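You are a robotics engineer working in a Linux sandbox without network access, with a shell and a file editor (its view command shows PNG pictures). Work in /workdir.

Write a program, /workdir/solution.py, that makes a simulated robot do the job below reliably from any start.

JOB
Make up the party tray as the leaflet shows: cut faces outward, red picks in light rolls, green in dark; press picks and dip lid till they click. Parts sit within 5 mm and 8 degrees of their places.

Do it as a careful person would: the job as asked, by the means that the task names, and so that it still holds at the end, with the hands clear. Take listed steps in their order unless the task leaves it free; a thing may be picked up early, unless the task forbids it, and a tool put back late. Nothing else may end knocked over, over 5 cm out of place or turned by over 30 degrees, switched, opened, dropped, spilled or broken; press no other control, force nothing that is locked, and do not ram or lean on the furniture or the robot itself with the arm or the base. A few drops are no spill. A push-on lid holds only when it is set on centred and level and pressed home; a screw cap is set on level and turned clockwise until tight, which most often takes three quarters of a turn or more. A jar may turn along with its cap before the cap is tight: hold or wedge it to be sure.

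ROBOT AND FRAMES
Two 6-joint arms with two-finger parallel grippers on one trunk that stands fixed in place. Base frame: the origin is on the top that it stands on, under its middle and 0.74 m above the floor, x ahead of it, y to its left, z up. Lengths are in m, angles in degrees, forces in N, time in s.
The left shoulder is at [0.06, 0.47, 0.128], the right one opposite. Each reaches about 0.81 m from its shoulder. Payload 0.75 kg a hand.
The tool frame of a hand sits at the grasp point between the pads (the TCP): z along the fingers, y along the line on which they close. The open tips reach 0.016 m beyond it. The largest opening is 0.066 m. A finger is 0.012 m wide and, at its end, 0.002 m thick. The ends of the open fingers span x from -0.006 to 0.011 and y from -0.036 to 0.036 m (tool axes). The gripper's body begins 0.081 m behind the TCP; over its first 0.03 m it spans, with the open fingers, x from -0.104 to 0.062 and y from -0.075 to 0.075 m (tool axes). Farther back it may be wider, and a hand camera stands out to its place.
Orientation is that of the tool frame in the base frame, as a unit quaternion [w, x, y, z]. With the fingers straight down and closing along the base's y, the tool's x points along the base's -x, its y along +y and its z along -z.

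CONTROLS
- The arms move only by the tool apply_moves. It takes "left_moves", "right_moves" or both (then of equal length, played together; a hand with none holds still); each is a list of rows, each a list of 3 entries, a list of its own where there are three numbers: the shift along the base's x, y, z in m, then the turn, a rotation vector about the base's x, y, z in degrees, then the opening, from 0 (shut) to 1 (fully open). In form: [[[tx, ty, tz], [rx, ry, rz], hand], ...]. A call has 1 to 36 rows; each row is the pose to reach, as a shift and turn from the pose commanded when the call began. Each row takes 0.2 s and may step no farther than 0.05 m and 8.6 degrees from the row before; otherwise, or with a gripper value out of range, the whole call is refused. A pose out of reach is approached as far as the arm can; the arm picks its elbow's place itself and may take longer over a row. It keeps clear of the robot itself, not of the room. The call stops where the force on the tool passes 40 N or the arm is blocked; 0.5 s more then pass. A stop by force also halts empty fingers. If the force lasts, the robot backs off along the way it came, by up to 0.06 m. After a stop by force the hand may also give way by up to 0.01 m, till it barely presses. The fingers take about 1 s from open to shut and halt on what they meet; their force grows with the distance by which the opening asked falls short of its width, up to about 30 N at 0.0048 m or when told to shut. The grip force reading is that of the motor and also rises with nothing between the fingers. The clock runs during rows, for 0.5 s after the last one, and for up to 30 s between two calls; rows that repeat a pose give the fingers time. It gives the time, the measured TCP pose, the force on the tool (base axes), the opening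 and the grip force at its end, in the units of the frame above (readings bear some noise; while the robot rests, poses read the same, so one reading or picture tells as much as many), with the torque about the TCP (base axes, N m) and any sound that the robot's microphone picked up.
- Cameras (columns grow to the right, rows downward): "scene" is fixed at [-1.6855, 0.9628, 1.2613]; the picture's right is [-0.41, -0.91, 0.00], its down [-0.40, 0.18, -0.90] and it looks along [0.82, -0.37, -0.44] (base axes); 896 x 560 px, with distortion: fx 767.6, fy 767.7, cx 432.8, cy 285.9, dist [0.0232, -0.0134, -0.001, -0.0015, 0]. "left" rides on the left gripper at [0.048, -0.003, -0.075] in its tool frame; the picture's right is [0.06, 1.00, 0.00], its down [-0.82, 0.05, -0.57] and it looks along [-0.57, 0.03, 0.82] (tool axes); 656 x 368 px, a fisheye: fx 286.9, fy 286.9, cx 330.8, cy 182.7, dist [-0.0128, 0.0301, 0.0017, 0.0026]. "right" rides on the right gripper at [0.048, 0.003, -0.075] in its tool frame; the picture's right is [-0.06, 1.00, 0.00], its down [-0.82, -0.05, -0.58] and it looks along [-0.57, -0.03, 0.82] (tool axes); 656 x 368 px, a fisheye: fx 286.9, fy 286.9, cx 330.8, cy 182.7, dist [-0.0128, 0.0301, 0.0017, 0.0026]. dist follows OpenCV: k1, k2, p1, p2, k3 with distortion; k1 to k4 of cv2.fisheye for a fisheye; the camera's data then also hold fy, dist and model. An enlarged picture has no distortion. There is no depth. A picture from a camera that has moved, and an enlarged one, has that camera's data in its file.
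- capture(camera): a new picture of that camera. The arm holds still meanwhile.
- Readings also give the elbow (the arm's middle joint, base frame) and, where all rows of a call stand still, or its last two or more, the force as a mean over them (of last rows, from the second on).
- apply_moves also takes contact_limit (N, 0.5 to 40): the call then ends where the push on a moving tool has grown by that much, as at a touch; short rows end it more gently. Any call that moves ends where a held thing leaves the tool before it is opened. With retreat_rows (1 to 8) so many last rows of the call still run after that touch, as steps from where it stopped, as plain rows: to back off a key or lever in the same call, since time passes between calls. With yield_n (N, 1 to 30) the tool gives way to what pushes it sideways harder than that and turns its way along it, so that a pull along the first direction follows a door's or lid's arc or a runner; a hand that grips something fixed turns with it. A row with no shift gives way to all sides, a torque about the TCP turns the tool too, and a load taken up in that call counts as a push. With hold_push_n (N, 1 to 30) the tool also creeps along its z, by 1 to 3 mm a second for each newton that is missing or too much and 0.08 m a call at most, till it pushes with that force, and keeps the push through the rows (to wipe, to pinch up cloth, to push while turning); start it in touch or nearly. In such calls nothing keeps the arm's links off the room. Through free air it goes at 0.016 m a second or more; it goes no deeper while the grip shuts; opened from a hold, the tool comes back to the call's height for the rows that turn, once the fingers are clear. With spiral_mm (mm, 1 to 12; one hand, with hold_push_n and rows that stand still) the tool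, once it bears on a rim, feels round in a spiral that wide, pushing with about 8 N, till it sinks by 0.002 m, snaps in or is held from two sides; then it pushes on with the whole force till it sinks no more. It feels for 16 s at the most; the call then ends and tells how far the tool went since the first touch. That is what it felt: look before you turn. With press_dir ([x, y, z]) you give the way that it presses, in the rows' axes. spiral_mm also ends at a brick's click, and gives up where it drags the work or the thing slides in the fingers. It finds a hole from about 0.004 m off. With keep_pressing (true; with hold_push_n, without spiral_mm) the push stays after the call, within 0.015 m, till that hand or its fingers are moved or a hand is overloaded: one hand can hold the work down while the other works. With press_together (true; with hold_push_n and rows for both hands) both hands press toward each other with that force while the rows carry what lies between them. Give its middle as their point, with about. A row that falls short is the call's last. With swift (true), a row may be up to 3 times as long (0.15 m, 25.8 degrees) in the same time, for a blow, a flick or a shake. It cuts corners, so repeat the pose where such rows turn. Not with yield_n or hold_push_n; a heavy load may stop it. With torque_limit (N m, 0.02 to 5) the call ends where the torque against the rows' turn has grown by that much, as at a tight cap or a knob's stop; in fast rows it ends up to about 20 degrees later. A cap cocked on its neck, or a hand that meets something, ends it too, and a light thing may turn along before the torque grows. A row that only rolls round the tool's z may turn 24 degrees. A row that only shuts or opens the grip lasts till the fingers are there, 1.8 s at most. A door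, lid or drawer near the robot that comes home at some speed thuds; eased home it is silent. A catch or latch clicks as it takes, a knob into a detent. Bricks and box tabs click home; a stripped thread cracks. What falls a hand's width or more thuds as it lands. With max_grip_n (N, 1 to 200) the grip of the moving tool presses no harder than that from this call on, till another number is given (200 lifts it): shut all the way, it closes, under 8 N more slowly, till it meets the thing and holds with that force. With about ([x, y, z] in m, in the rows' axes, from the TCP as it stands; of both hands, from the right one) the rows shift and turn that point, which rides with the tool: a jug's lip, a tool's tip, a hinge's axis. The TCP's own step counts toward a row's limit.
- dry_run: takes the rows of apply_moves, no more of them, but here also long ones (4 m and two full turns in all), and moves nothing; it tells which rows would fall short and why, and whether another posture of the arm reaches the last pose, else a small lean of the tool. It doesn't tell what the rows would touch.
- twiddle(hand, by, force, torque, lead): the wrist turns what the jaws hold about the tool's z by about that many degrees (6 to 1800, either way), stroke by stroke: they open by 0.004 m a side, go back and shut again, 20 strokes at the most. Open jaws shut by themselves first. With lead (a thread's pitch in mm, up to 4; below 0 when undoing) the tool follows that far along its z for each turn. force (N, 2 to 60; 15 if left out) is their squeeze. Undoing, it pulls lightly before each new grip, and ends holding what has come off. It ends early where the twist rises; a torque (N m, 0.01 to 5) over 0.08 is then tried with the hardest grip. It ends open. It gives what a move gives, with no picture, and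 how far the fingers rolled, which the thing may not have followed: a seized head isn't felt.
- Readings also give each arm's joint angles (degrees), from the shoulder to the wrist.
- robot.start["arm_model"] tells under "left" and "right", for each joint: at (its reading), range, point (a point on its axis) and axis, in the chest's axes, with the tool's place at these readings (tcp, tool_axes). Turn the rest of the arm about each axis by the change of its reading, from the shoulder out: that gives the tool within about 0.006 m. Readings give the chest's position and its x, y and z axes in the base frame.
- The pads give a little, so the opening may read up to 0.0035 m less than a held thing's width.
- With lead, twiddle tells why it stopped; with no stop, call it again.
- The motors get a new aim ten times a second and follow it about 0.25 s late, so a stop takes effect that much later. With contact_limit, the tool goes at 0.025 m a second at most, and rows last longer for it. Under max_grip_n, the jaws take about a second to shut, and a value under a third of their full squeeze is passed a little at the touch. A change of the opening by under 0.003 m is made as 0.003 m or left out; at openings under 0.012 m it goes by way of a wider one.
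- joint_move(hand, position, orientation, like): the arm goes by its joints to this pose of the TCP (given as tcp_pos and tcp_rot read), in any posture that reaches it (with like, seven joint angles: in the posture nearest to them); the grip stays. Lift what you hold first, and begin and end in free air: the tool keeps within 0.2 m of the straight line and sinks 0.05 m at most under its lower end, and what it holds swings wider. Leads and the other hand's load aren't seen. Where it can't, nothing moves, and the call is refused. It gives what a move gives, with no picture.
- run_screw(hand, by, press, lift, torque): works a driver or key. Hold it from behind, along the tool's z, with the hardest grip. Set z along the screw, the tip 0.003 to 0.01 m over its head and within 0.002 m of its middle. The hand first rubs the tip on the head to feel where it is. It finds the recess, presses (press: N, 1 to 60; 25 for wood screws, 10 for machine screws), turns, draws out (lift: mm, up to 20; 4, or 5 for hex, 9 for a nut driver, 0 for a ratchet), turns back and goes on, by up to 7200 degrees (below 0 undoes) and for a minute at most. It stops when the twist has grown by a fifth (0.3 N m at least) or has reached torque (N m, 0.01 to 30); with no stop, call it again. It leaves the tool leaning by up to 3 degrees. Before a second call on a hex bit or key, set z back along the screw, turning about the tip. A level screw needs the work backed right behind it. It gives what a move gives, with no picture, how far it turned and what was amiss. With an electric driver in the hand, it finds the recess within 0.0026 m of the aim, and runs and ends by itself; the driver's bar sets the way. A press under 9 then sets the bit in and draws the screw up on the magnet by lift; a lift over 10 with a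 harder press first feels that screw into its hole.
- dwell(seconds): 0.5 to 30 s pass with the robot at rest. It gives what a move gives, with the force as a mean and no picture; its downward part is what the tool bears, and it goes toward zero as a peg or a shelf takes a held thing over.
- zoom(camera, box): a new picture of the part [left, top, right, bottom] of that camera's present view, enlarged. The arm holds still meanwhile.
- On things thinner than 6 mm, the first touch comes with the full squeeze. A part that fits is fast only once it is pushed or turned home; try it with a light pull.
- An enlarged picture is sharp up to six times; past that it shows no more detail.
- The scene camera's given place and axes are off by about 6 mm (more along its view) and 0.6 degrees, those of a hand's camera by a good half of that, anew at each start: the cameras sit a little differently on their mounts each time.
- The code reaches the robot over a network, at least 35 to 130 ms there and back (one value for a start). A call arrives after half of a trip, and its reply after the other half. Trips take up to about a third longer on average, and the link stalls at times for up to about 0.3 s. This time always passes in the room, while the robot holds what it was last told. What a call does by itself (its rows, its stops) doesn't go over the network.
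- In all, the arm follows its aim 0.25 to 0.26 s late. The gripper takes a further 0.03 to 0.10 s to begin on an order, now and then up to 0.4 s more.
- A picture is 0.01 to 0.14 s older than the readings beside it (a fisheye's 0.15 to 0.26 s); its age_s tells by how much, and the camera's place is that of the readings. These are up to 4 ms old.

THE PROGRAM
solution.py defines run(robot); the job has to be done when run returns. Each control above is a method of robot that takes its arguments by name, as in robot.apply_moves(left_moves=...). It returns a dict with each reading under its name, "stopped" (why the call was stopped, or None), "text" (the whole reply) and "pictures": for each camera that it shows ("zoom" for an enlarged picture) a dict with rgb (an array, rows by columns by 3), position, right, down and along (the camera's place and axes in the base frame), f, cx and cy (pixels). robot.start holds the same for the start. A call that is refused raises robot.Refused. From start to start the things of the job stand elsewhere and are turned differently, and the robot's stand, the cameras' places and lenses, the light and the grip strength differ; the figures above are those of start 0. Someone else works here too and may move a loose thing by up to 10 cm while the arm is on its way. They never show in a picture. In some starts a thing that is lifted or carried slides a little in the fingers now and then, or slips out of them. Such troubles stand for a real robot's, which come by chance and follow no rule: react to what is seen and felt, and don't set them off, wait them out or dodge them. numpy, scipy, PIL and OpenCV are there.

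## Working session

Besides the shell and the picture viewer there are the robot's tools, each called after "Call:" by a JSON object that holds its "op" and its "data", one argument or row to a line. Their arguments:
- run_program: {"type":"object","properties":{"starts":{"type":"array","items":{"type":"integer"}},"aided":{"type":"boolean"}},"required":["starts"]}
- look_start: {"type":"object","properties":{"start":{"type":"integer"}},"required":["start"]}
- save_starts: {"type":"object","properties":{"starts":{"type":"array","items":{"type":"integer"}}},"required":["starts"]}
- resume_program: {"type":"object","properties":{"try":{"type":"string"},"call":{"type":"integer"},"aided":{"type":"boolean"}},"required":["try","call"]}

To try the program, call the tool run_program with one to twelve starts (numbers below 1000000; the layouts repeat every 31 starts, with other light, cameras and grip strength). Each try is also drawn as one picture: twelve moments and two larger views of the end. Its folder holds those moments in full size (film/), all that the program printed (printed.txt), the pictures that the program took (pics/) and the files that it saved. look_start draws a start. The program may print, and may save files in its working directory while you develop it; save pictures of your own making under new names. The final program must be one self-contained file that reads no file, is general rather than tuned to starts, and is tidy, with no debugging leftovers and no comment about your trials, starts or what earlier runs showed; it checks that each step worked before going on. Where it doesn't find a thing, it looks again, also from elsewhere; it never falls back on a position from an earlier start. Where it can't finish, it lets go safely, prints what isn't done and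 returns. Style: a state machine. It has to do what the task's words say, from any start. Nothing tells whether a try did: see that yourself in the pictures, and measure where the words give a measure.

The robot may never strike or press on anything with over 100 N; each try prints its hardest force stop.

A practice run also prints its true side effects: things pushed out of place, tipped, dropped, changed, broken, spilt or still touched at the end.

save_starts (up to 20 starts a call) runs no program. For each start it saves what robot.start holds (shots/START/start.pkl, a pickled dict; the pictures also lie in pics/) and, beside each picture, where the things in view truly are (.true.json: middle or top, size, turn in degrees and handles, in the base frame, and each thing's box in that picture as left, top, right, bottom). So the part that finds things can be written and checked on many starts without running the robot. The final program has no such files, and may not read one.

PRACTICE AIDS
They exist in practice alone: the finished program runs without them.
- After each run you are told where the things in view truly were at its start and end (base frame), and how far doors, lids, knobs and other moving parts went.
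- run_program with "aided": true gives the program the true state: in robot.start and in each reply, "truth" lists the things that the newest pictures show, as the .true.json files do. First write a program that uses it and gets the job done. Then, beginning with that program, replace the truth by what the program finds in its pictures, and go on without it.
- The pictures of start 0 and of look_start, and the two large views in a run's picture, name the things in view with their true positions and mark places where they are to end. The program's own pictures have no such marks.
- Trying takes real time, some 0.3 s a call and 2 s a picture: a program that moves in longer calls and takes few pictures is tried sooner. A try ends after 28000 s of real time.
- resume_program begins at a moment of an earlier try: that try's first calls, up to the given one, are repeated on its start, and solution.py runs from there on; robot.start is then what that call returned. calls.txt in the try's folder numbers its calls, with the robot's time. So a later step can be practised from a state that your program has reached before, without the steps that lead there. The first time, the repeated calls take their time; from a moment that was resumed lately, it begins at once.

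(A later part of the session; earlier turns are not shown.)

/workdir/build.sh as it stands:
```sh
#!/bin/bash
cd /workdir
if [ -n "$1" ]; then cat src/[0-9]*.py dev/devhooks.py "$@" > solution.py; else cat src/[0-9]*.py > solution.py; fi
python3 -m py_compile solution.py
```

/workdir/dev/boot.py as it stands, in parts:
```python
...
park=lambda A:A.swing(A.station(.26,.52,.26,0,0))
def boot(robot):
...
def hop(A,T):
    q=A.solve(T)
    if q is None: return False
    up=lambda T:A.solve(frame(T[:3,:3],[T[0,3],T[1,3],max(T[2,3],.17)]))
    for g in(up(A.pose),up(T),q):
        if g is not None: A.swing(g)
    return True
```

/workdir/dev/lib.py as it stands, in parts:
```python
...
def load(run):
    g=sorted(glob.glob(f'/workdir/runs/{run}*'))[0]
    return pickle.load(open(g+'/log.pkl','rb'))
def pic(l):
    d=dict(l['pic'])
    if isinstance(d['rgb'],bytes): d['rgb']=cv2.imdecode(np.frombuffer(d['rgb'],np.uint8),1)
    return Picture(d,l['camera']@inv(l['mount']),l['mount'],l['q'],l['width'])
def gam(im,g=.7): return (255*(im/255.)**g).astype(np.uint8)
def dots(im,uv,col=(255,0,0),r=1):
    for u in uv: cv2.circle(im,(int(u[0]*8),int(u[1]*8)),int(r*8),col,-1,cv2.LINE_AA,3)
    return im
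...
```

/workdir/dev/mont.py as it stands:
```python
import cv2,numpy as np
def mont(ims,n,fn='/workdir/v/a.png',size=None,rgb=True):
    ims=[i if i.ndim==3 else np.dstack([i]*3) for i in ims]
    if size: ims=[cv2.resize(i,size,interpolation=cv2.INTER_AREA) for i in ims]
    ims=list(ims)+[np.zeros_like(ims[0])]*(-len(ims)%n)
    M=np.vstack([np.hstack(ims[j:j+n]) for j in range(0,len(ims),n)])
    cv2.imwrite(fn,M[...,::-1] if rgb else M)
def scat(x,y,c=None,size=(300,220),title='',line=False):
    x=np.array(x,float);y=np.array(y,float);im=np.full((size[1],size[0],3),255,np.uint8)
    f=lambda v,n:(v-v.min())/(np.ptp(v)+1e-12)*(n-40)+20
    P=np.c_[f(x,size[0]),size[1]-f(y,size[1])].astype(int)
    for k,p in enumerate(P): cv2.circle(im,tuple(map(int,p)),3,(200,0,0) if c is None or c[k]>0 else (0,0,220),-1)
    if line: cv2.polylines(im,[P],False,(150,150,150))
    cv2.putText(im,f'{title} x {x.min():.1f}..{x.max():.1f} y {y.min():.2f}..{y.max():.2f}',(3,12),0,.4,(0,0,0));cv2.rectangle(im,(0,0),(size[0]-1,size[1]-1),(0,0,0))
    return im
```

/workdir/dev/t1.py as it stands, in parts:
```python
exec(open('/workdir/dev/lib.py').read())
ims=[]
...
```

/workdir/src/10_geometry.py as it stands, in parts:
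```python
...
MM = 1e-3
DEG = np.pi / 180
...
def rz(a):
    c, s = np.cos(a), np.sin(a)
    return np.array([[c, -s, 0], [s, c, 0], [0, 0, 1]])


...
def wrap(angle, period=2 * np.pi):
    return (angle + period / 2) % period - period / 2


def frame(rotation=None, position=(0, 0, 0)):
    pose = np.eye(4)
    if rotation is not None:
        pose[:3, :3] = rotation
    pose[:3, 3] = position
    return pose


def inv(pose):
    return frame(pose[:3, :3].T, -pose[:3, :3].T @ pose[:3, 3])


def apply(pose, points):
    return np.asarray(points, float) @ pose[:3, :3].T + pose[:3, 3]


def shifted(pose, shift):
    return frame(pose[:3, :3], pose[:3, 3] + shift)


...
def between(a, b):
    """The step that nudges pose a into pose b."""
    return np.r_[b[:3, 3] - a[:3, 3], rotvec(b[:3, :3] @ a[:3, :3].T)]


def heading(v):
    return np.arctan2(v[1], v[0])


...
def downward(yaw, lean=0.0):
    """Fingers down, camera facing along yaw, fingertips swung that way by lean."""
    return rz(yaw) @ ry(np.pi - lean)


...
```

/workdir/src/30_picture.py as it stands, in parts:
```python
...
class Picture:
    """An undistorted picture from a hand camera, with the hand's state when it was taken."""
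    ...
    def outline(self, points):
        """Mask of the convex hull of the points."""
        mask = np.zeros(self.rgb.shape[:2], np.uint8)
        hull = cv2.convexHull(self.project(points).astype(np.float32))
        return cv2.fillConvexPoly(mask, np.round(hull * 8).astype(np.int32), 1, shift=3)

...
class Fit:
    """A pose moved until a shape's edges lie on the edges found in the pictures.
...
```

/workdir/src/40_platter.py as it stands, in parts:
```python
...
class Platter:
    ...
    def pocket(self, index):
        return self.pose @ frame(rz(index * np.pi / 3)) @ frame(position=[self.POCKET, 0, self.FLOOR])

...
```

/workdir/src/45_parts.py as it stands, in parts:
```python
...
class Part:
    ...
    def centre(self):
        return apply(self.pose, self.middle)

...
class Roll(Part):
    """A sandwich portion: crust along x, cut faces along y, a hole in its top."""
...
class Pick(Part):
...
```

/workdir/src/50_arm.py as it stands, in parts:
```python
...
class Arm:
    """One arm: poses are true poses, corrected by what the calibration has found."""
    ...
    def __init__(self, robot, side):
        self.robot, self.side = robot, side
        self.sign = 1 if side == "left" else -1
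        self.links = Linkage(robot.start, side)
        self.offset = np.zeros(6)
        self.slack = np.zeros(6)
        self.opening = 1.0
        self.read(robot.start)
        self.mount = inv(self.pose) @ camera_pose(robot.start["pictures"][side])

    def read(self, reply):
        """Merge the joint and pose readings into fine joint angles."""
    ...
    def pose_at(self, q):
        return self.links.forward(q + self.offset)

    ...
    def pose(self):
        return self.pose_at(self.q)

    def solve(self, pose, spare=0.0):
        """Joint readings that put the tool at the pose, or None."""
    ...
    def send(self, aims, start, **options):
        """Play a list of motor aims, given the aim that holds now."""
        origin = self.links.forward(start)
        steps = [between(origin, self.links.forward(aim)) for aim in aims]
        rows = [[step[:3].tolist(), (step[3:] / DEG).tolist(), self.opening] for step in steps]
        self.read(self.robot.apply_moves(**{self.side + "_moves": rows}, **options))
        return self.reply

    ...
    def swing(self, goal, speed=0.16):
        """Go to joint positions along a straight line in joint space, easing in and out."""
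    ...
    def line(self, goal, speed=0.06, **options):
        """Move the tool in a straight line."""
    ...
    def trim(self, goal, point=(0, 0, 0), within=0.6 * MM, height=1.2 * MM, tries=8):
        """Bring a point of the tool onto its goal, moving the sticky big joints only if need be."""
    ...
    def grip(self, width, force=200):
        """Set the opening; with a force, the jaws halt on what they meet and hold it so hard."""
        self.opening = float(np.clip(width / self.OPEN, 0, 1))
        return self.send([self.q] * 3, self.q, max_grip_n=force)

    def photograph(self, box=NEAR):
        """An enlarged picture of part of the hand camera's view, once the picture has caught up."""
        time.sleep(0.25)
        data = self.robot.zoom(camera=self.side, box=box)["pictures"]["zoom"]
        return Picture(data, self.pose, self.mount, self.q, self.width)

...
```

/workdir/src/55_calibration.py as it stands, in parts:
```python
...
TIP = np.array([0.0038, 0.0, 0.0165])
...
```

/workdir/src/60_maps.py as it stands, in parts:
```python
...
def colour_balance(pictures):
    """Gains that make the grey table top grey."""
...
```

```bash
cd /workdir && python3 - <<'E'
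import re
s=open('src/50_arm.py').read()
s=s.replace("""        self.opening = 1.0
        self.read""","""        self.opening = 1.0
        self.balance = np.ones(3, np.float32)
        self.read""")
s=s.replace("return Picture(data, self.pose, self.mount, self.q, self.width)","return Picture(data, self.pose, self.mount, self.q, self.width, self.balance)")
open('src/50_arm.py','w').write(s)
E
cat > dev/devhooks.py <<'E'

import pickle,os
LOG=[]
_f=None
def P(*a):
    global _f
    _f=_f or open('out.txt','w')
    print(*[np.round(x,4).tolist() if isinstance(x,(np.ndarray,float)) else x for x in a],file=_f,flush=True)
def keep(tag,arm,pic,**kw):
    LOG.append(dict(tag=tag,side=arm.side,call=Spy.n,pic=dict(rgb=cv2.imencode('.png',pic.rgb)[1].tobytes(),f=pic.f,cx=pic.centre[0],cy=pic.centre[1]),camera=pic.camera,q=pic.q,width=pic.width,mount=pic.mount,balance=pic.balance,**kw))
    return pic
def save(robot=None):
    pickle.dump((LOG,{k:v for k,v in robot.start.items()} if robot else None),open('log.pkl','wb'))
def mmdeg(e): return np.r_[e[:3]/MM,e[3:]/DEG].round(1)
class Spy:
    n=0;texts=None
    def __init__(s,r): s.r=r;s.start=r.start;s.Refused=r.Refused;Spy.texts=open('texts.txt','w')
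    def __getattr__(s,k):
        f=getattr(s.r,k)
        def g(**kw):
            Spy.n+=1
            r=f(**kw)
            print('##',Spy.n,k,{a:(b if 'moves' not in a else (len(b),np.round(b[-1][0],4).tolist(),round(b[-1][2],2))) for a,b in kw.items()},file=Spy.texts)
            if k=='apply_moves':
                side='left' if 'left_moves' in kw else 'right'
                print('\n'.join(l for l in r['text'].split('\n') if not l.startswith(('chest','head','left' if side=='right' else 'right')) and 'elbow' not in l and 'angles' not in l and '_rot' not in l),file=Spy.texts,flush=True)
            return r
        return g
class _Pk(pickle.Pickler):
    def persistent_id(s,o):
        if isinstance(o,Spy): return 'robot'
        if isinstance(o,type) and globals().get(o.__name__) is o and o.__module__==Spy.__module__: return 'class:'+o.__name__
def ckpt(state,name=''):
    with open(f'ckpt_{Spy.n}.pkl','wb') as f: _Pk(f).dump((Spy.n,state))
    P('ckpt',Spy.n,name)
def restore(robot,path):
    class U(pickle.Unpickler):
        def persistent_load(s,p): return robot if p=='robot' else globals()[p[6:]]
    Spy.n,state=U(open(path,'rb')).load()
    return state
E
cat > dev/mech.py <<'E'
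def look(A,tag,box=None):
    return keep(tag,A,A.photograph(box or Arm.NEAR))
def refine(part,p,spread=(.01,.01,.003,.05,.05,.2),reaches=(16,10,6,4,2.5,2),mask=None):
    f=Fit(partial(part.match,mask=mask),part.pose,[p],reaches,spread,.6)
    P('  fit',part.name,round(f.share,2),f.count,mmdeg(between(part.pose,f.pose)))
    part.pose=f.pose;return f
def refit(pl,p,mask=None):
    f=Fit(partial(pl.match,mask=mask),pl.pose,[p],(8,5,3,2),[.003]*3+[.004,.004,.02],.5)
    P('  fit platter',round(f.share,2),f.count,mmdeg(between(pl.pose,f.pose)));pl.pose=f.pose
def hold(A,c,lean,pad,yaw=None):
    R=downward(heading(c-A.links.shoulder) if yaw is None else yaw,lean*DEG)
    return frame(R,c-R@(np.array(pad)*MM))
back=lambda T,d:shifted(T,-d*T[:3,2])
def force(A): return np.array(A.reply[A.side+'_force'])
def sound(A): return [l for l in A.reply['text'].split('\n') if not l.startswith(('left','right','chest','head','clock'))]
def fetch(A,part,height,lean,pad,grip,opening=.066,yaw=None):
    G=lambda:hold(A,apply(part.pose,[0,0,height]),lean,pad,yaw)
    A.grip(opening);hop(A,back(G(),.06));refine(part,look(A,'pre '+part.name))
    A.line(back(G(),.03));P(' trim',mmdeg(A.trim(back(G(),.03),height=2.5*MM,tries=3)));refine(part,look(A,'pre '+part.name),reaches=(6,4,2.5,2))
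    A.line(G(),.03);P(' trim',mmdeg(A.trim(G(),height=2*MM,tries=3)));look(A,'at '+part.name)
    A.grip(0,grip);P(' grip',A.width,A.reply[A.side+'_finger_force'],sound(A),force(A))
    A.send([A.q]*4,A.q);P(' grip',A.width,A.reply[A.side+'_finger_force'],sound(A),force(A))
    inhand=inv(A.pose)@part.pose;look(A,'gripped '+part.name)
    A.line(shifted(A.pose,[0,0,.05]),.04);P(' lifted',A.width,sound(A),force(A))
    part.pose=A.pose@inhand;refine(part,look(A,'held '+part.name),(.003,.003,.003,.05,.05,.05),(10,6,4,2.5,2))
    return inv(A.pose)@part.pose
def carry(A,part,inhand,pl,goal,up=.02):
    def T():
        g=goal()
        if not isinstance(part,Roll):
            c=min((g@frame(rz(a)) for a in np.arange(0,360,2)*DEG),key=lambda g:abs(wrap(heading(-(g@inv(inhand))[:3,0])-heading(g[:3,3]-A.links.shoulder))));g=c
        return g@inv(inhand)
    H=shifted(T(),[0,0,up]);top=max(.14,H[2,3]+.03)
    for g in(A.pose,H): A.swing(A.solve(frame(g[:3,:3],[g[0,3],g[1,3],top])))
    A.line(H);p=look(A,'hover '+part.name);part.pose=A.pose@inhand
    refine(part,p,(.002,.002,.002,.04,.04,.04),(6,4,2.5,2));inhand=inv(A.pose)@part.pose
    refit(pl,p,p.clear*(1-cv2.dilate(p.outline(apply(part.pose,part.corners)),np.ones((9,9)))))
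    P(' trim',mmdeg(A.trim(shifted(T(),[0,0,up]),inhand[:3,3],height=3*MM,tries=4)))
    return inhand,T()
E
cat > dev/m1.py <<'E'
def run(robot):
    robot=Spy(robot)
    try:
        L,R,pl,T=boot(robot)
        for A in(L,R): A.balance=colour_balance([Picture(dict(l['pic'],rgb=cv2.imdecode(np.frombuffer(l['pic']['rgb'],np.uint8),1)),A.pose_at(l['q']),A.mount,l['q'],l['width']) for l in LOG if l['side']==A.side])
        ckpt((L,R,pl,T),'boot')
        cup=Cup('cup');cup.pose=frame(None,T['honey'][0]['c']-[0,0,.02])
        ih=fetch(R,cup,.035,12,(3.8,0,8),8)
        ih,G=carry(R,cup,ih,pl,lambda:pl.pose@frame(None,[0,0,.0035]))
        R.line(shifted(G,[0,0,.001]),.02);P(' down',mmdeg(between(R.pose,G)),force(R),sound(R));look(R,'down')
        R.grip(.066);P(sound(R));R.line(back(R.pose,.07));cup.pose=pl.pose@frame(None,[0,0,.0035]);refine(cup,look(R,'placed'))
        ckpt((L,R,pl,T,cup),'cup placed')
        lid=Lid('lid');lid.pose=frame(None,T['dip'][0]['c']-[0,0,.005])
        ih=fetch(R,lid,.0071,12,(3.8,0,12),12)
        ih,G=carry(R,lid,ih,pl,lambda:cup.pose@frame(None,[0,0,.04]),.012)
        ckpt((L,R,pl,T,cup,lid,ih,G),'lid hover')
        for dz in(.003,-.001,-.005,-.009,-.013,-.018,-.024):
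            R.line(shifted(G,[0,0,dz]),.02);P(' down',dz,mmdeg(between(G,R.pose)),force(R),R.width,sound(R));look(R,'lid down')
        R.line(shifted(R.pose,[0,0,.002]));R.grip(.066);P(sound(R));R.line(back(R.pose,.07));look(R,'lid placed')
        ckpt((L,R,pl,T,cup,lid),'lid placed')
    finally: save(robot)
E
./build.sh dev/boot.py dev/mech.py dev/m1.py
```

```text
(no output)
```

Call:
{"op": "run_program", "data": {
  "starts": [3],
  "aided": true
}}

```text
start 3: the program ran to its end; ended at 212 s after 114 calls; force stops 0; side effects: none; picture: runs/015_start3/film.png
truly, at the start (base frame, m): party platter middle [0.373, 0.026, 0.008], turned -86.0 degrees; ham hoagie portion middle [0.253, 0.515, 0.035], turned -163.0 degrees; turkey hoagie portion middle [0.369, 0.432, 0.038], turned -113.0 degrees; ham hoagie portion middle [0.476, 0.487, 0.038], turned 43.0 degrees; turkey hoagie portion middle [0.517, 0.401, 0.034], turned 131.0 degrees; ham hoagie portion middle [0.143, 0.296, 0.028], turned 74.0 degrees; turkey hoagie portion middle [0.534, 0.313, 0.028], turned -56.0 degrees; honey mustard dip middle [0.211, -0.18, 0.03], turned 39.0 degrees; bead pick middle [0.463, -0.189, 0.046], turned -91.0 degrees; bead pick middle [0.462, -0.231, 0.046], turned -91.0 degrees; bead pick middle [0.461, -0.315, 0.046], turned -91.0 degrees; bead pick middle [0.462, -0.273, 0.046], turned -91.0 degrees; bead pick middle [0.461, -0.357, 0.046], turned -91.0 degrees; bead pick middle [0.461, -0.399, 0.046], turned -91.0 degrees; dip lid middle [0.248, -0.357, 0.015], turned 59.0 degrees; cutting board middle [0.346, -0.292, 0.016], turned -91.0 degrees
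truly, at the end (base frame, m): party platter middle [0.374, 0.027, 0.008], turned -86.0 degrees; ham hoagie portion middle [0.253, 0.515, 0.035], turned -163.0 degrees; turkey hoagie portion middle [0.369, 0.432, 0.038], turned -113.0 degrees; ham hoagie portion middle [0.476, 0.487, 0.038], turned 43.0 degrees; turkey hoagie portion middle [0.517, 0.401, 0.034], turned 131.0 degrees; ham hoagie portion middle [0.143, 0.296, 0.028], turned 74.0 degrees; turkey hoagie portion middle [0.534, 0.313, 0.028], turned -56.0 degrees; honey mustard dip middle [0.372, 0.028, 0.024], turned 38.0 degrees; bead pick middle [0.463, -0.189, 0.046], turned -91.0 degrees; bead pick middle [0.463, -0.231, 0.046], turned -91.0 degrees; bead pick middle [0.461, -0.399, 0.046], turned -91.0 degrees; dip lid middle [0.372, 0.028, 0.043], turned 90.0 degrees; leaflet middle [0.65, 0.04, 0.133], turned -90.0 degrees; cutting board middle [0.334, 0.362, 0.005], turned -89.0 degrees; cutting board middle [0.346, -0.292, 0.016], turned -91.0 degrees
```

```bash
cd /workdir && cat runs/015_start3/out.txt; ls runs/015_start3; cat > dev/show.py <<'E'
import sys
exec(open('/workdir/dev/lib.py').read())
LOG,_=load(sys.argv[1]);pat=sys.argv[2] if len(sys.argv)>2 else ''
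sel=[l for l in LOG if l['tag']!='survey' and pat in l['tag'] or pat=='survey'==l['tag']]
if len(sys.argv)>3: sel=eval('sel['+sys.argv[3]+']')
n=int(sys.argv[4]) if len(sys.argv)>4 else 4
ims=[]
for l in sel:
    im=gam(pic(l).rgb).copy()
    for k,col in(('marks',(255,0,255)),('marks2',(0,255,255))):
        if k in l: dots(im,l[k],col,1.2)
    cv2.putText(im,f"{l.get('call','')} {l['tag']}",(5,30),0,1,(255,255,0),2);ims.append(im)
s=min(656,1600//n);mont(ims,n,size=(s,s))
E
python3 dev/show.py 015_start3
```

```text
[0.0003, 0.0017, 0.0016, 0.0009, 0.0003, 0.0009, 0.0006, 0.0004, 0.0005]
ckpt 36 boot
  fit cup 0.95 98 [0.8, -0.9, -0.9, -0.1, -0.0, -3.2]
 trim [-0.9, -0.1, -0.8, -0.2, -0.0, 0.1]
  fit cup 0.94 98 [0.7, -0.3, 0.1, -0.1, -0.2, 3.3]
 trim [-0.1, 0.4, -0.1, -0.1, -0.3, -0.2]
 grip 0.0511 7.1 [] [1.7, 3.1, 0.7]
 grip 0.0511 6.4 [] [0.7, 3.6, 0.1]
 lifted 0.0511 [] [0.3, 1.1, -4.4]
  fit cup 0.93 75 [0.6, 0.3, 0.2, 0.4, -0.4, -0.0]
  fit cup 0.93 75 [-0.2, -0.1, 0.2, 0.0, 0.2, 0.0]
  fit platter 0.78 79 [0.2, 0.2, 0.4, -0.1, 0.1, 0.0]
 trim [-0.8, 0.9, 0.1, 0.4, 0.2, 0.0]
 down [-0.1, -1.4, -2.0, -0.4, -0.1, 0.1] [-0.1, 0.6, 1.5] []
[]
  fit cup 1.0 102 [-0.4, 1.4, -0.2, -0.0, -0.3, -1.3]
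ckpt 68 cup placed
  fit lid 0.9 72 [1.2, -0.8, -0.9, -0.8, 1.5, -0.7]
 trim [-0.9, 1.1, 0.1, 0.1, -0.0, -0.1]
  fit lid 0.94 75 [0.2, 0.2, 0.5, -1.1, 0.8, 0.5]
 trim [0.5, 0.2, -0.1, -0.2, -0.0, -0.1]
 grip 0.0568 10.8 [] [1.8, 1.1, 3.4]
 grip 0.0568 10.8 [] [1.6, 1.7, 2.5]
 lifted 0.0568 [] [1.1, 0.2, -4.3]
  fit lid 0.8 52 [0.6, -2.9, 1.4, 2.4, -1.4, 0.3]
  fit lid 0.97 63 [0.0, -0.2, 0.5, -0.5, -0.7, 0.1]
  fit platter 0.78 84 [-0.1, -0.1, 0.0, -0.0, 0.1, 0.0]
 trim [1.5, 0.9, 1.1, 0.4, -0.3, -0.2]
ckpt 96 lid hover
 down 0.003 [1.7, 0.7, 6.5, 0.4, -0.4, 0.1] [0.6, 0.9, 1.8] 0.0568 []
 down -0.001 [-0.0, -0.7, -1.7, 0.1, -0.2, -0.0] [-0.7, -1.3, 1.2] 0.0568 []
 down -0.005 [0.6, 0.5, -4.6, 0.0, -0.2, -0.0] [-5.2, -8.8, -0.3] 0.0568 []
 down -0.009 [0.8, 0.6, -5.0, 0.5, 0.0, 0.1] [1.3, 0.4, 9.5] 0.0568 []
 down -0.013 [1.6, 1.3, -7.0, 0.7, -0.4, -0.2] [-1.2, -2.3, 9.9] 0.0568 []
 down -0.018 [-1.0, -1.8, -25.0, -0.8, 0.3, 0.0] [-2.6, -6.2, 4.5] 0.0529 []
 down -0.024 [-0.7, -0.5, -24.2, -0.3, 0.4, 0.1] [-2.1, -3.2, -2.9] 0.0529 []
[]
ckpt 114 lid placed
calls.txt
ckpt_114.pkl
ckpt_36.pkl
ckpt_68.pkl
ckpt_96.pkl
film
film.png
log.pkl
out.txt
pics
printed.txt
solution.py
texts.txt
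```

View /workdir/v/a.png

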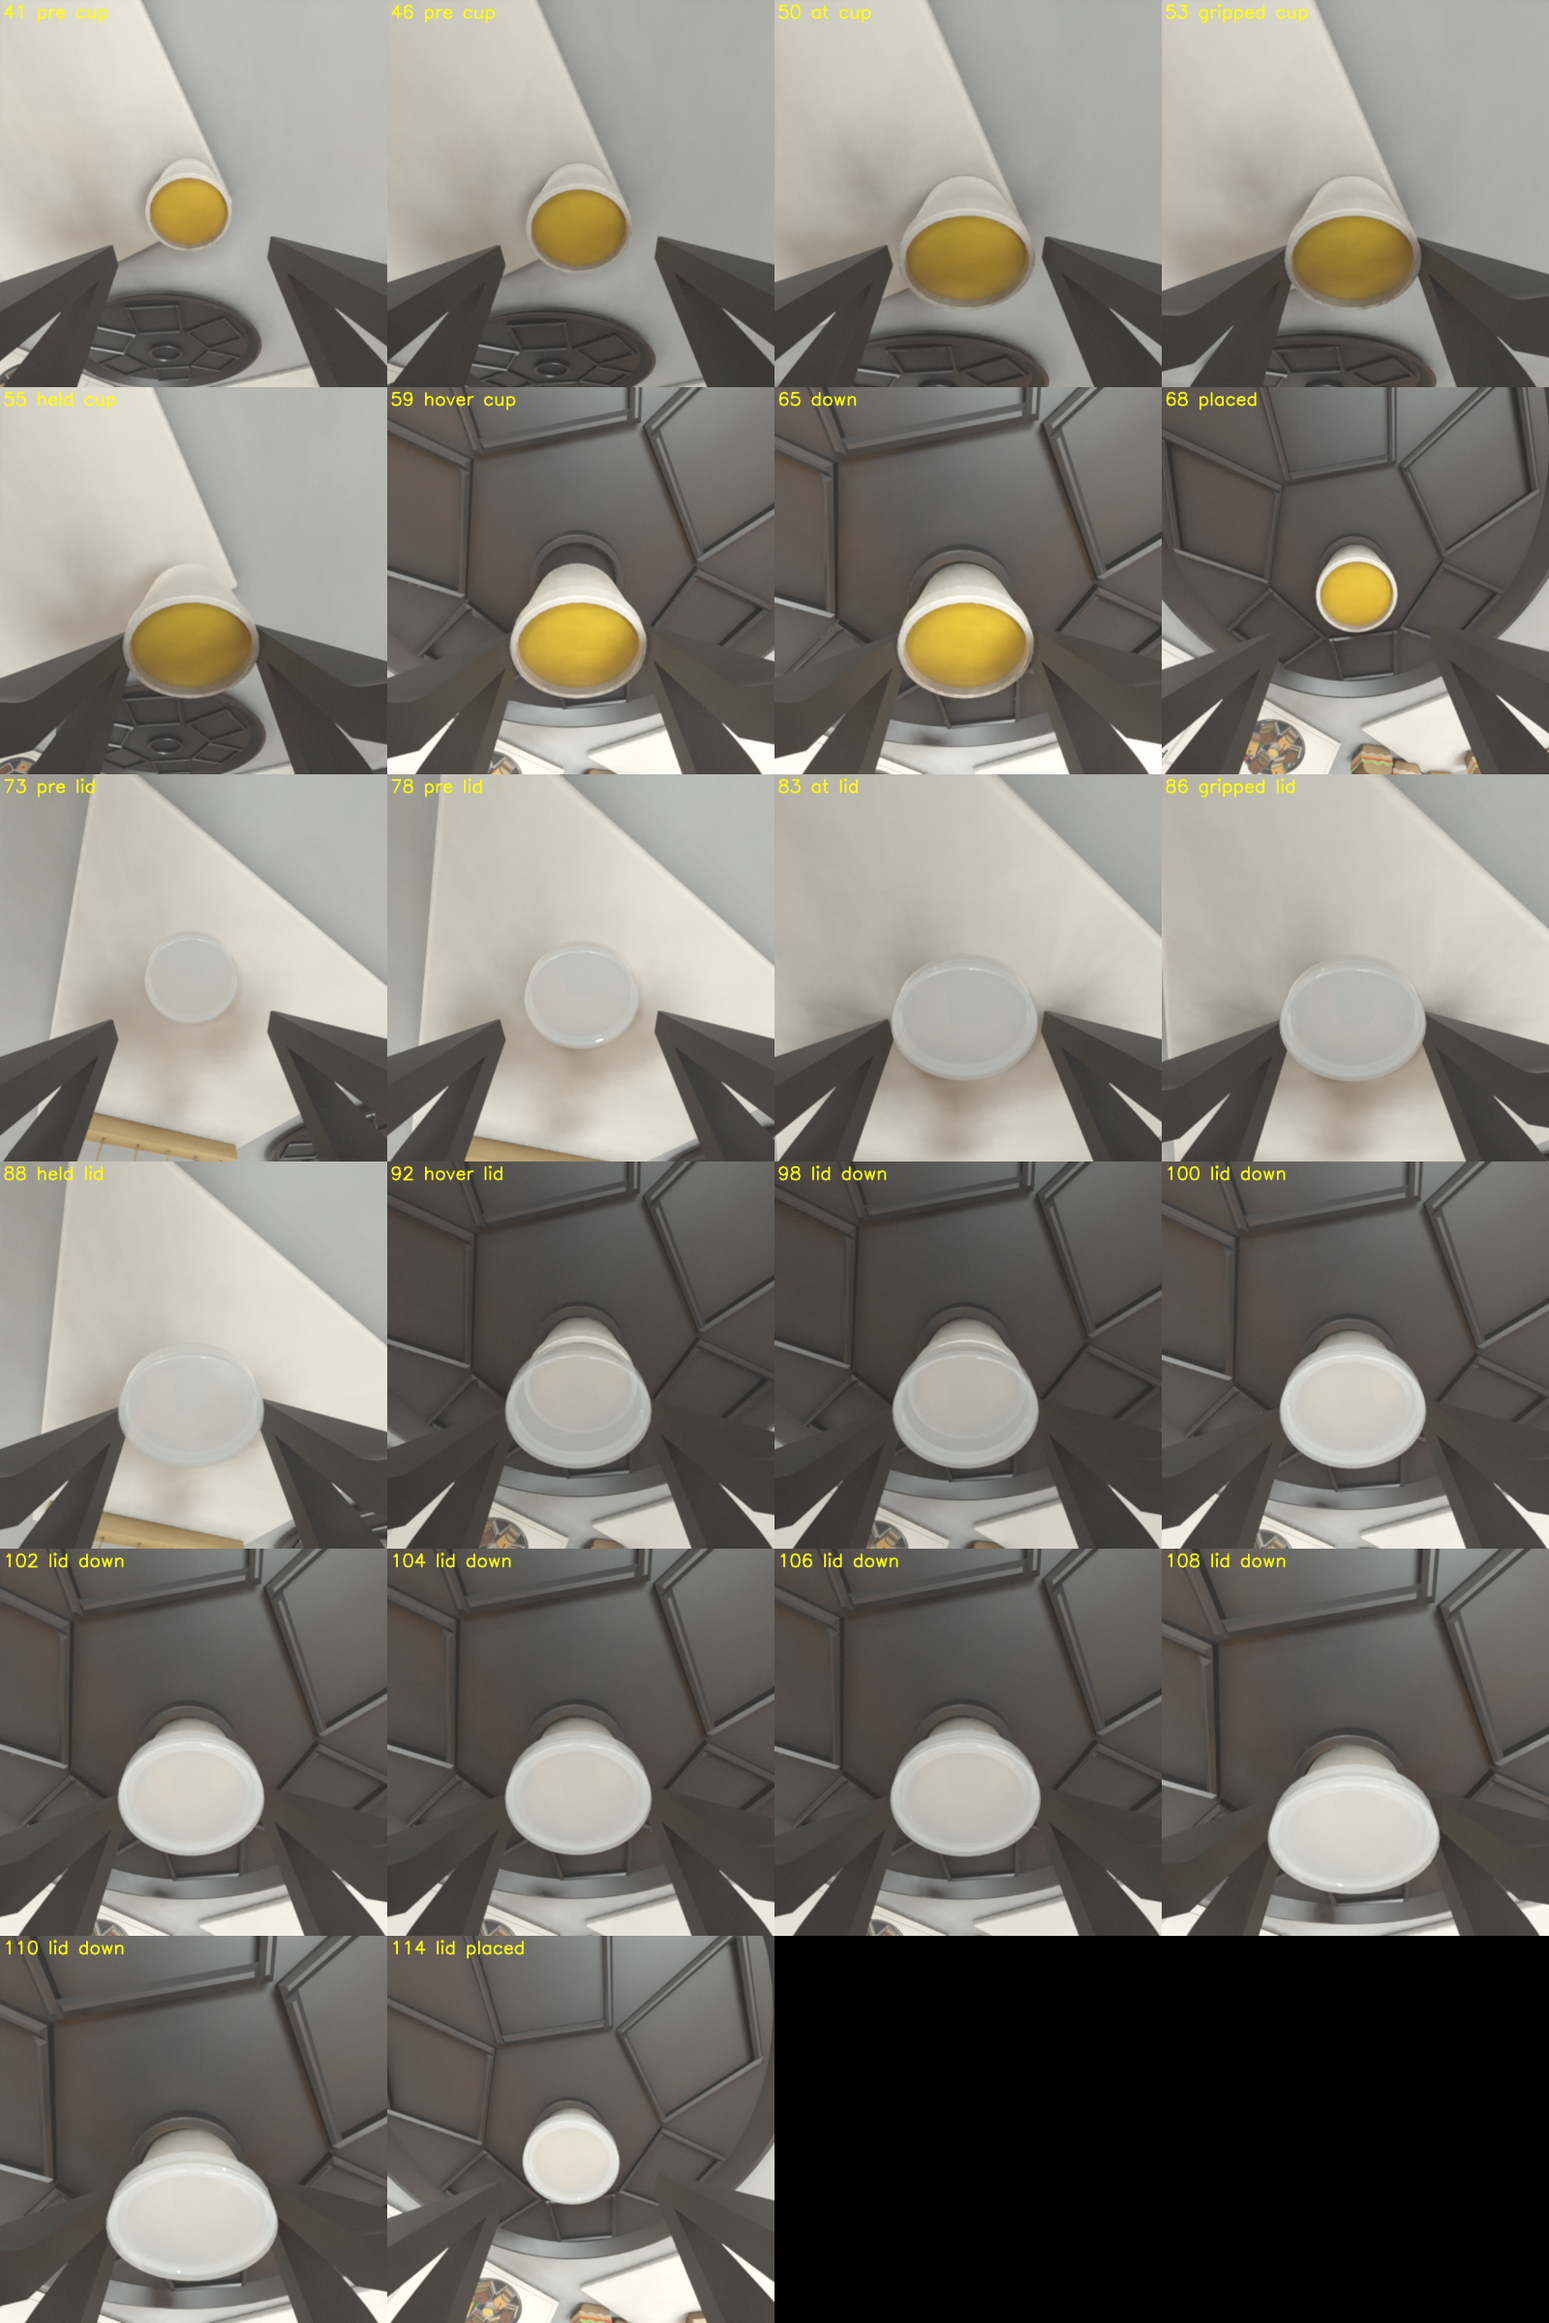

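```bash
cd /workdir && grep -n -A9 -E "^## (105|107|111) " runs/015_start3/texts.txt | cut -c1-220; tail -3 runs/015_start3/calls.txt; cat >> dev/mech.py <<'E'
def press(A,c,lean,depths,tag,width=0):
    G=hold(A,c,lean,(3.8,0,16.5));A.grip(width);A.line(shifted(G,[0,0,.012]));P(' trim',mmdeg(A.trim(shifted(G,[0,0,.012]),TIP,height=3*MM,tries=3)));look(A,tag)
    for dz in depths:
        A.line(shifted(G,[0,0,dz]),.02);P(' press',dz,mmdeg(between(G,A.pose)),force(A),sound(A));look(A,tag)
        if sound(A): break
    A.line(shifted(G,[0,0,.03]));P(sound(A))
E
cat > dev/m2.py <<'E'
def run(robot):
    robot=Spy(robot)
    try:
        L,R,pl,T,cup,lid=restore(robot,'/workdir/runs/015_start3/ckpt_114.pkl')
        press(R,apply(cup.pose,[0,0,.0445]),12,(0,-.005,-.010,-.015,-.02,-.025,-.03),'press lid')
        R.grip(.066);R.line(back(R.pose,.04));look(R,'pressed');park(R)
        ckpt((L,R,pl,T,cup,lid),'lid pressed')
        for t,k in((T['turkey'][0],2),(T['ham'][2],1)):
            roll=Roll('roll');roll.pose=frame(rz(t['yaw']*DEG),t['c']-[0,0,.028])
            goal=lambda:pl.pocket(k)@frame(rz(turn))
            best=None
            for a in(0,np.pi):
              for turn_ in(np.pi/2,-np.pi/2):
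                yaw=t['yaw']*DEG+a;G=hold(L,apply(roll.pose,[0,0,.04]),0,(3.8,0,8),yaw);qs=L.solve(G),L.solve(pl.pocket(k)@frame(rz(turn_))@inv(roll.pose)@G)
                if qs[0] is not None and qs[1] is not None:
                    c=abs(qs[0][5])+abs(qs[1][5])
                    if best is None or c<best[0]: best=c,yaw,turn_
            _,yaw,turn=best
            ih=fetch(L,roll,.04,0,(3.8,0,8),4,yaw=yaw)
            ih,G=carry(L,roll,ih,pl,goal)
            L.line(shifted(G,[0,0,.002]),.02);P(' down',mmdeg(between(L.pose,G)),force(L),sound(L));look(L,'down')
            L.grip(.066);P(sound(L));L.line(back(L.pose,.07));roll.pose=goal();refine(roll,look(L,'placed'));L.line(shifted(L.pose,[0,0,.05]))
            T['roll%d'%k]=roll
        park(L)
        ckpt((L,R,pl,T,cup,lid),'rolls placed')
    finally: save(robot)
E
./build.sh dev/boot.py dev/mech.py dev/m2.py
```

```text
603:## 105 apply_moves {'right_moves': (5, [-0.0023, 0.0005, -0.0079], 0.0)}
604-clock: 201.5
605-right_tcp_pos: [0.3718, 0.0365, 0.0519]
606-right_force: [-1.2, -2.3, 9.9]
607-right_wrist_torque: [-0.01, 0.15, -0.03]
608-right_gripper_width: 0.0568
609-right_finger_force: 10.1
610-right joints allow a turn about the tool's z of: [170.0, -170.0]
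611-## 106 zoom {'camera': 'right', 'box': [150, 0, 510, 200]}
612:## 107 apply_moves {'right_moves': (5, [-0.0016, -0.0012, -0.0111], 0.0)}
613-clock: 204.2
614-right_tcp_pos: [0.3693, 0.0334, 0.0338]
615-right_force: [-2.6, -6.2, 4.5]
616-right_wrist_torque: [0.16, 0.02, 0.0]
617-right_gripper_width: 0.0529
618-right_finger_force: 10.1
619-right joints allow a turn about the tool's z of: [170.0, -170.0]
620-## 108 zoom {'camera': 'right', 'box': [150, 0, 510, 200]}
621-## 109 apply_moves {'right_moves': (4, [0.0036, 0.003, 0.0201], 0.0)}
--
630:## 111 apply_moves {'right_moves': (4, [0.0007, 0.0011, 0.0053], 0.0)}
631-clock: 207.7
632-right_tcp_pos: [0.3696, 0.0349, 0.0351]
633-right_force: [3.0, 3.8, -2.3]
634-right_wrist_torque: [0.01, 0.01, 0.02]
635-right_gripper_width: 0.0529
636-right_finger_force: 9.8
637-right joints allow a turn about the tool's z of: [170.0, -170.0]
638-## 112 apply_moves {'right_moves': (3, [0.0, 0.0, 0.0], 1.0), 'max_grip_n': 200}
639-clock: 209.2
112 209.2 s apply_moves
113 211.4 s apply_moves
114 211.7 s zoom
```

Call:
{"op": "resume_program", "data": {
  "try": "015_start3",
  "call": 114
}}

```text
start 3: the program ran to its end; ended at 356 s after 86 calls; force stops 0; side effects: none; picture: runs/016_start3/film.png
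truly, at the start (base frame, m): party platter middle [0.373, 0.026, 0.008], turned -86.0 degrees; ham hoagie portion middle [0.253, 0.515, 0.035], turned -163.0 degrees; turkey hoagie portion middle [0.369, 0.432, 0.038], turned -113.0 degrees; ham hoagie portion middle [0.476, 0.487, 0.038], turned 43.0 degrees; turkey hoagie portion middle [0.517, 0.401, 0.034], turned 131.0 degrees; ham hoagie portion middle [0.143, 0.296, 0.028], turned 74.0 degrees; turkey hoagie portion middle [0.534, 0.313, 0.028], turned -56.0 degrees; honey mustard dip middle [0.211, -0.18, 0.03], turned 39.0 degrees; bead pick middle [0.463, -0.189, 0.046], turned -91.0 degrees; bead pick middle [0.462, -0.231, 0.046], turned -91.0 degrees; bead pick middle [0.461, -0.315, 0.046], turned -91.0 degrees; bead pick middle [0.462, -0.273, 0.046], turned -91.0 degrees; bead pick middle [0.461, -0.357, 0.046], turned -91.0 degrees; bead pick middle [0.461, -0.399, 0.046], turned -91.0 degrees; dip lid middle [0.248, -0.357, 0.015], turned 59.0 degrees; cutting board middle [0.346, -0.292, 0.016], turned -91.0 degrees
truly, at the end (base frame, m): party platter middle [0.374, 0.027, 0.008], turned -86.0 degrees; ham hoagie portion middle [0.253, 0.515, 0.035], turned -163.0 degrees; turkey hoagie portion middle [0.323, 0.101, 0.032], turned -147.0 degrees; ham hoagie portion middle [0.476, 0.487, 0.038], turned 43.0 degrees; turkey hoagie portion middle [0.517, 0.401, 0.034], turned 131.0 degrees; ham hoagie portion middle [0.411, 0.104, 0.032], turned 154.0 degrees; turkey hoagie portion middle [0.534, 0.313, 0.028], turned -56.0 degrees; honey mustard dip middle [0.373, 0.027, 0.024], turned 37.0 degrees; bead pick middle [0.463, -0.189, 0.046], turned -91.0 degrees; bead pick middle [0.463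, -0.231, 0.046], turned -91.0 degrees; bead pick middle [0.462, -0.315, 0.046], turned -90.0 degrees; bead pick middle [0.463, -0.273, 0.046], turned -91.0 degrees; bead pick middle [0.462, -0.357, 0.046], turned -91.0 degrees; bead pick middle [0.461, -0.399, 0.046], turned -91.0 degrees; dip lid middle [0.373, 0.027, 0.042], turned 88.0 degrees; cutting board middle [0.334, 0.362, 0.005], turned -89.0 degrees
```

```bash
cd /workdir && cat runs/016_start3/out.txt; python3 dev/show.py 016_start3 '' : 5
```

```text
 trim [-0.3, -0.3, 0.0, -0.1, 0.4, -0.1]
 press 0 [0.8, 1.2, 1.7, 0.1, -0.2, 0.1] [0.4, 1.3, 3.0] []
 press -0.005 [1.2, 1.7, 1.1, 0.7, -0.0, -0.4] [2.1, 3.2, 13.2] []
 press -0.01 [1.4, 1.7, 1.0, 1.0, -0.9, 0.0] [-3.7, -6.6, 15.8] []
 press -0.015 [1.9, 1.4, 0.0, 1.4, -0.5, 0.2] [-7.5, -13.5, 24.6] ['heard: snap']
[]
ckpt 134 lid pressed
  fit roll 0.92 85 [-4.0, 1.4, -0.5, 2.9, -1.6, -0.7]
 trim [-0.0, -0.2, 0.7, -0.1, -0.1, -0.1]
  fit roll 0.98 90 [-1.1, -1.8, 0.1, -2.1, 1.3, 0.1]
 trim [0.6, -0.1, 0.2, -0.1, 0.0, 0.2]
 grip 0.0447 3.0 [] [4.5, -0.3, 0.2]
 grip 0.0446 3.3 [] [5.1, -0.1, 0.4]
 lifted 0.0446 [] [1.0, 0.0, -4.2]
  fit roll 0.62 46 [1.1, 0.0, 0.3, 1.0, -0.5, -0.1]
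  fit roll 0.56 41 [-0.5, -0.6, 0.3, -0.7, 0.8, -0.0]
  fit platter 0.76 87 [-0.9, 1.2, -0.5, 0.1, -0.1, -0.3]
 trim [0.4, 0.6, 0.0, 0.1, 0.2, -0.2]
 down [1.1, 0.6, -4.2, 0.3, -0.2, 0.3] [0.6, -0.8, 1.1] []
[]
  fit roll 0.97 89 [-0.6, 2.1, 1.5, 1.6, -2.0, 0.0]
  fit roll 0.89 82 [-1.0, 0.7, 0.2, 2.8, -0.5, -0.4]
 trim [0.3, 1.1, 0.2, 0.3, -0.1, -0.1]
  fit roll 0.79 73 [-0.2, 0.5, 0.1, 0.2, 0.4, 0.0]
 trim [-0.2, -0.0, 0.4, 0.1, -0.0, -0.2]
 grip 0.0448 3.4 [] [-0.8, -0.6, 2.3]
 grip 0.0447 3.2 [] [0.4, -0.9, 1.9]
 lifted 0.0447 [] [0.2, -1.7, -3.6]
  fit roll 0.65 49 [1.8, -0.8, 0.1, -0.8, 0.3, 0.4]
  fit roll 0.63 47 [-0.1, 0.1, 0.1, 0.1, 0.0, 0.0]
  fit platter 0.7 70 [0.3, 0.7, -0.0, 0.0, 0.1, 0.1]
 trim [-1.3, 0.7, -0.7, 0.1, 0.2, -0.2]
 down [0.7, -0.8, -1.1, 0.1, -0.2, 0.1] [0.8, 0.5, 2.6] []
[]
  fit roll 0.86 79 [-3.0, -0.4, 2.3, 1.3, 2.6, 0.1]
ckpt 200 rolls placed
```

View /workdir/v/a.png

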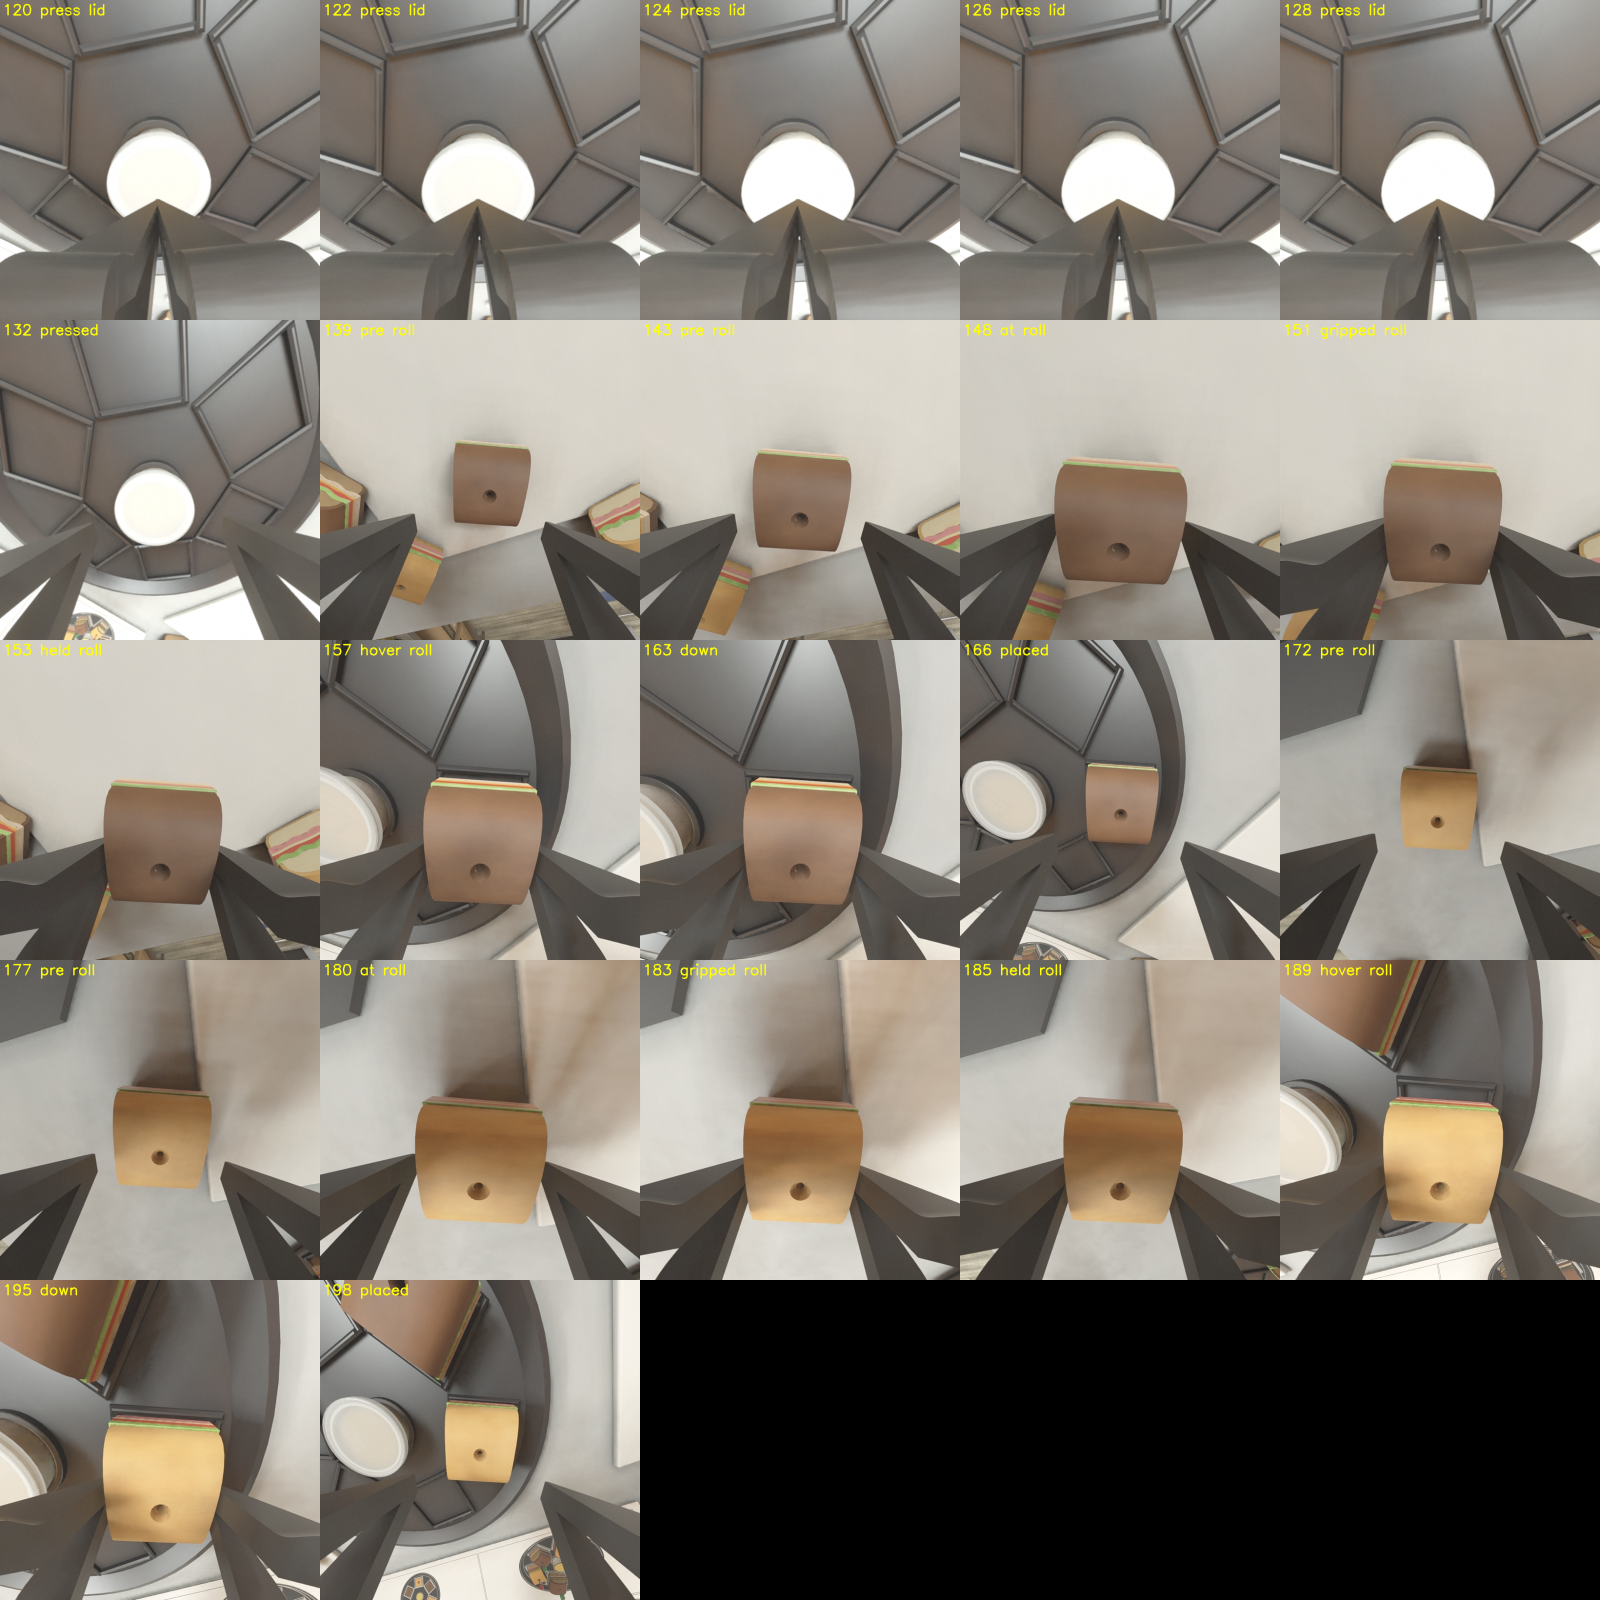

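```bash
cd /workdir && cat > dev/m3.py <<'E'
def run(robot):
    robot=Spy(robot)
    try:
        L,R,pl,T,cup,lid=restore(robot,'/workdir/runs/016_start3/ckpt_200.pkl')
        for t,k,lean,mode in((T['bead'][0],2,20,'grip'),(T['bead'][1],1,32,'tips')):
            pick=Pick('pick');pick.pose=frame(None,t['c']-[0,0,.036]);roll=T['roll%d'%k]
            ih=fetch(R,pick,.063,lean,(3.8,0,11),25,.034)
            ih,G=carry(R,pick,ih,pl,lambda:roll.pose@frame(None,[0,0,.056]),.012)
            p=look(R,'hole',[230,20,430,180]);refine(roll,p,(.003,.003,.001,.02,.02,.05),(6,4,2.5,2))
            G=shifted(G,(apply(roll.pose,[0,0,.056])-apply(G,ih[:3,3]))*[1,1,0]);P(' trim',mmdeg(R.trim(shifted(G,[0,0,.008]),ih[:3,3],height=3*MM,tries=4)));look(R,'hole',[230,20,430,180])
            ckpt((L,R,pl,T,cup,lid,pick,ih,G),'pick hover')
            for dz in (-.008,-.02,-.03,-.04,-.046,-.052,-.058,-.064,-.07) if mode=='grip' else (-.008,-.02,-.03):
                R.line(shifted(G,[0,0,dz]),.02);P(' down',dz,mmdeg(between(G,R.pose)),force(R),R.width,sound(R));look(R,'pick down')
                if sound(R): break
            if mode=='grip': R.line(shifted(R.pose,[0,0,.001]))
            R.grip(.034);P(sound(R));R.line(back(R.pose,.04));pick.pose=roll.pose@frame(None,[0,0,.02]);refine(pick,look(R,'pick placed'),(.003,.003,.02,.03,.03,.03),(30,20,10,6,4,2))
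            if mode=='tips':
                press(R,apply(pick.pose,[0,0,.072]),lean,np.arange(-.002,-.05,-.005),'press pick');look(R,'pressed')
            R.line(shifted(R.pose,[0,0,.05]))
        park(R)
        ckpt((L,R,pl,T,cup,lid),'picks placed')
    finally: save(robot)
E
./build.sh dev/boot.py dev/mech.py dev/m3.py
```

```text
(no output)
```

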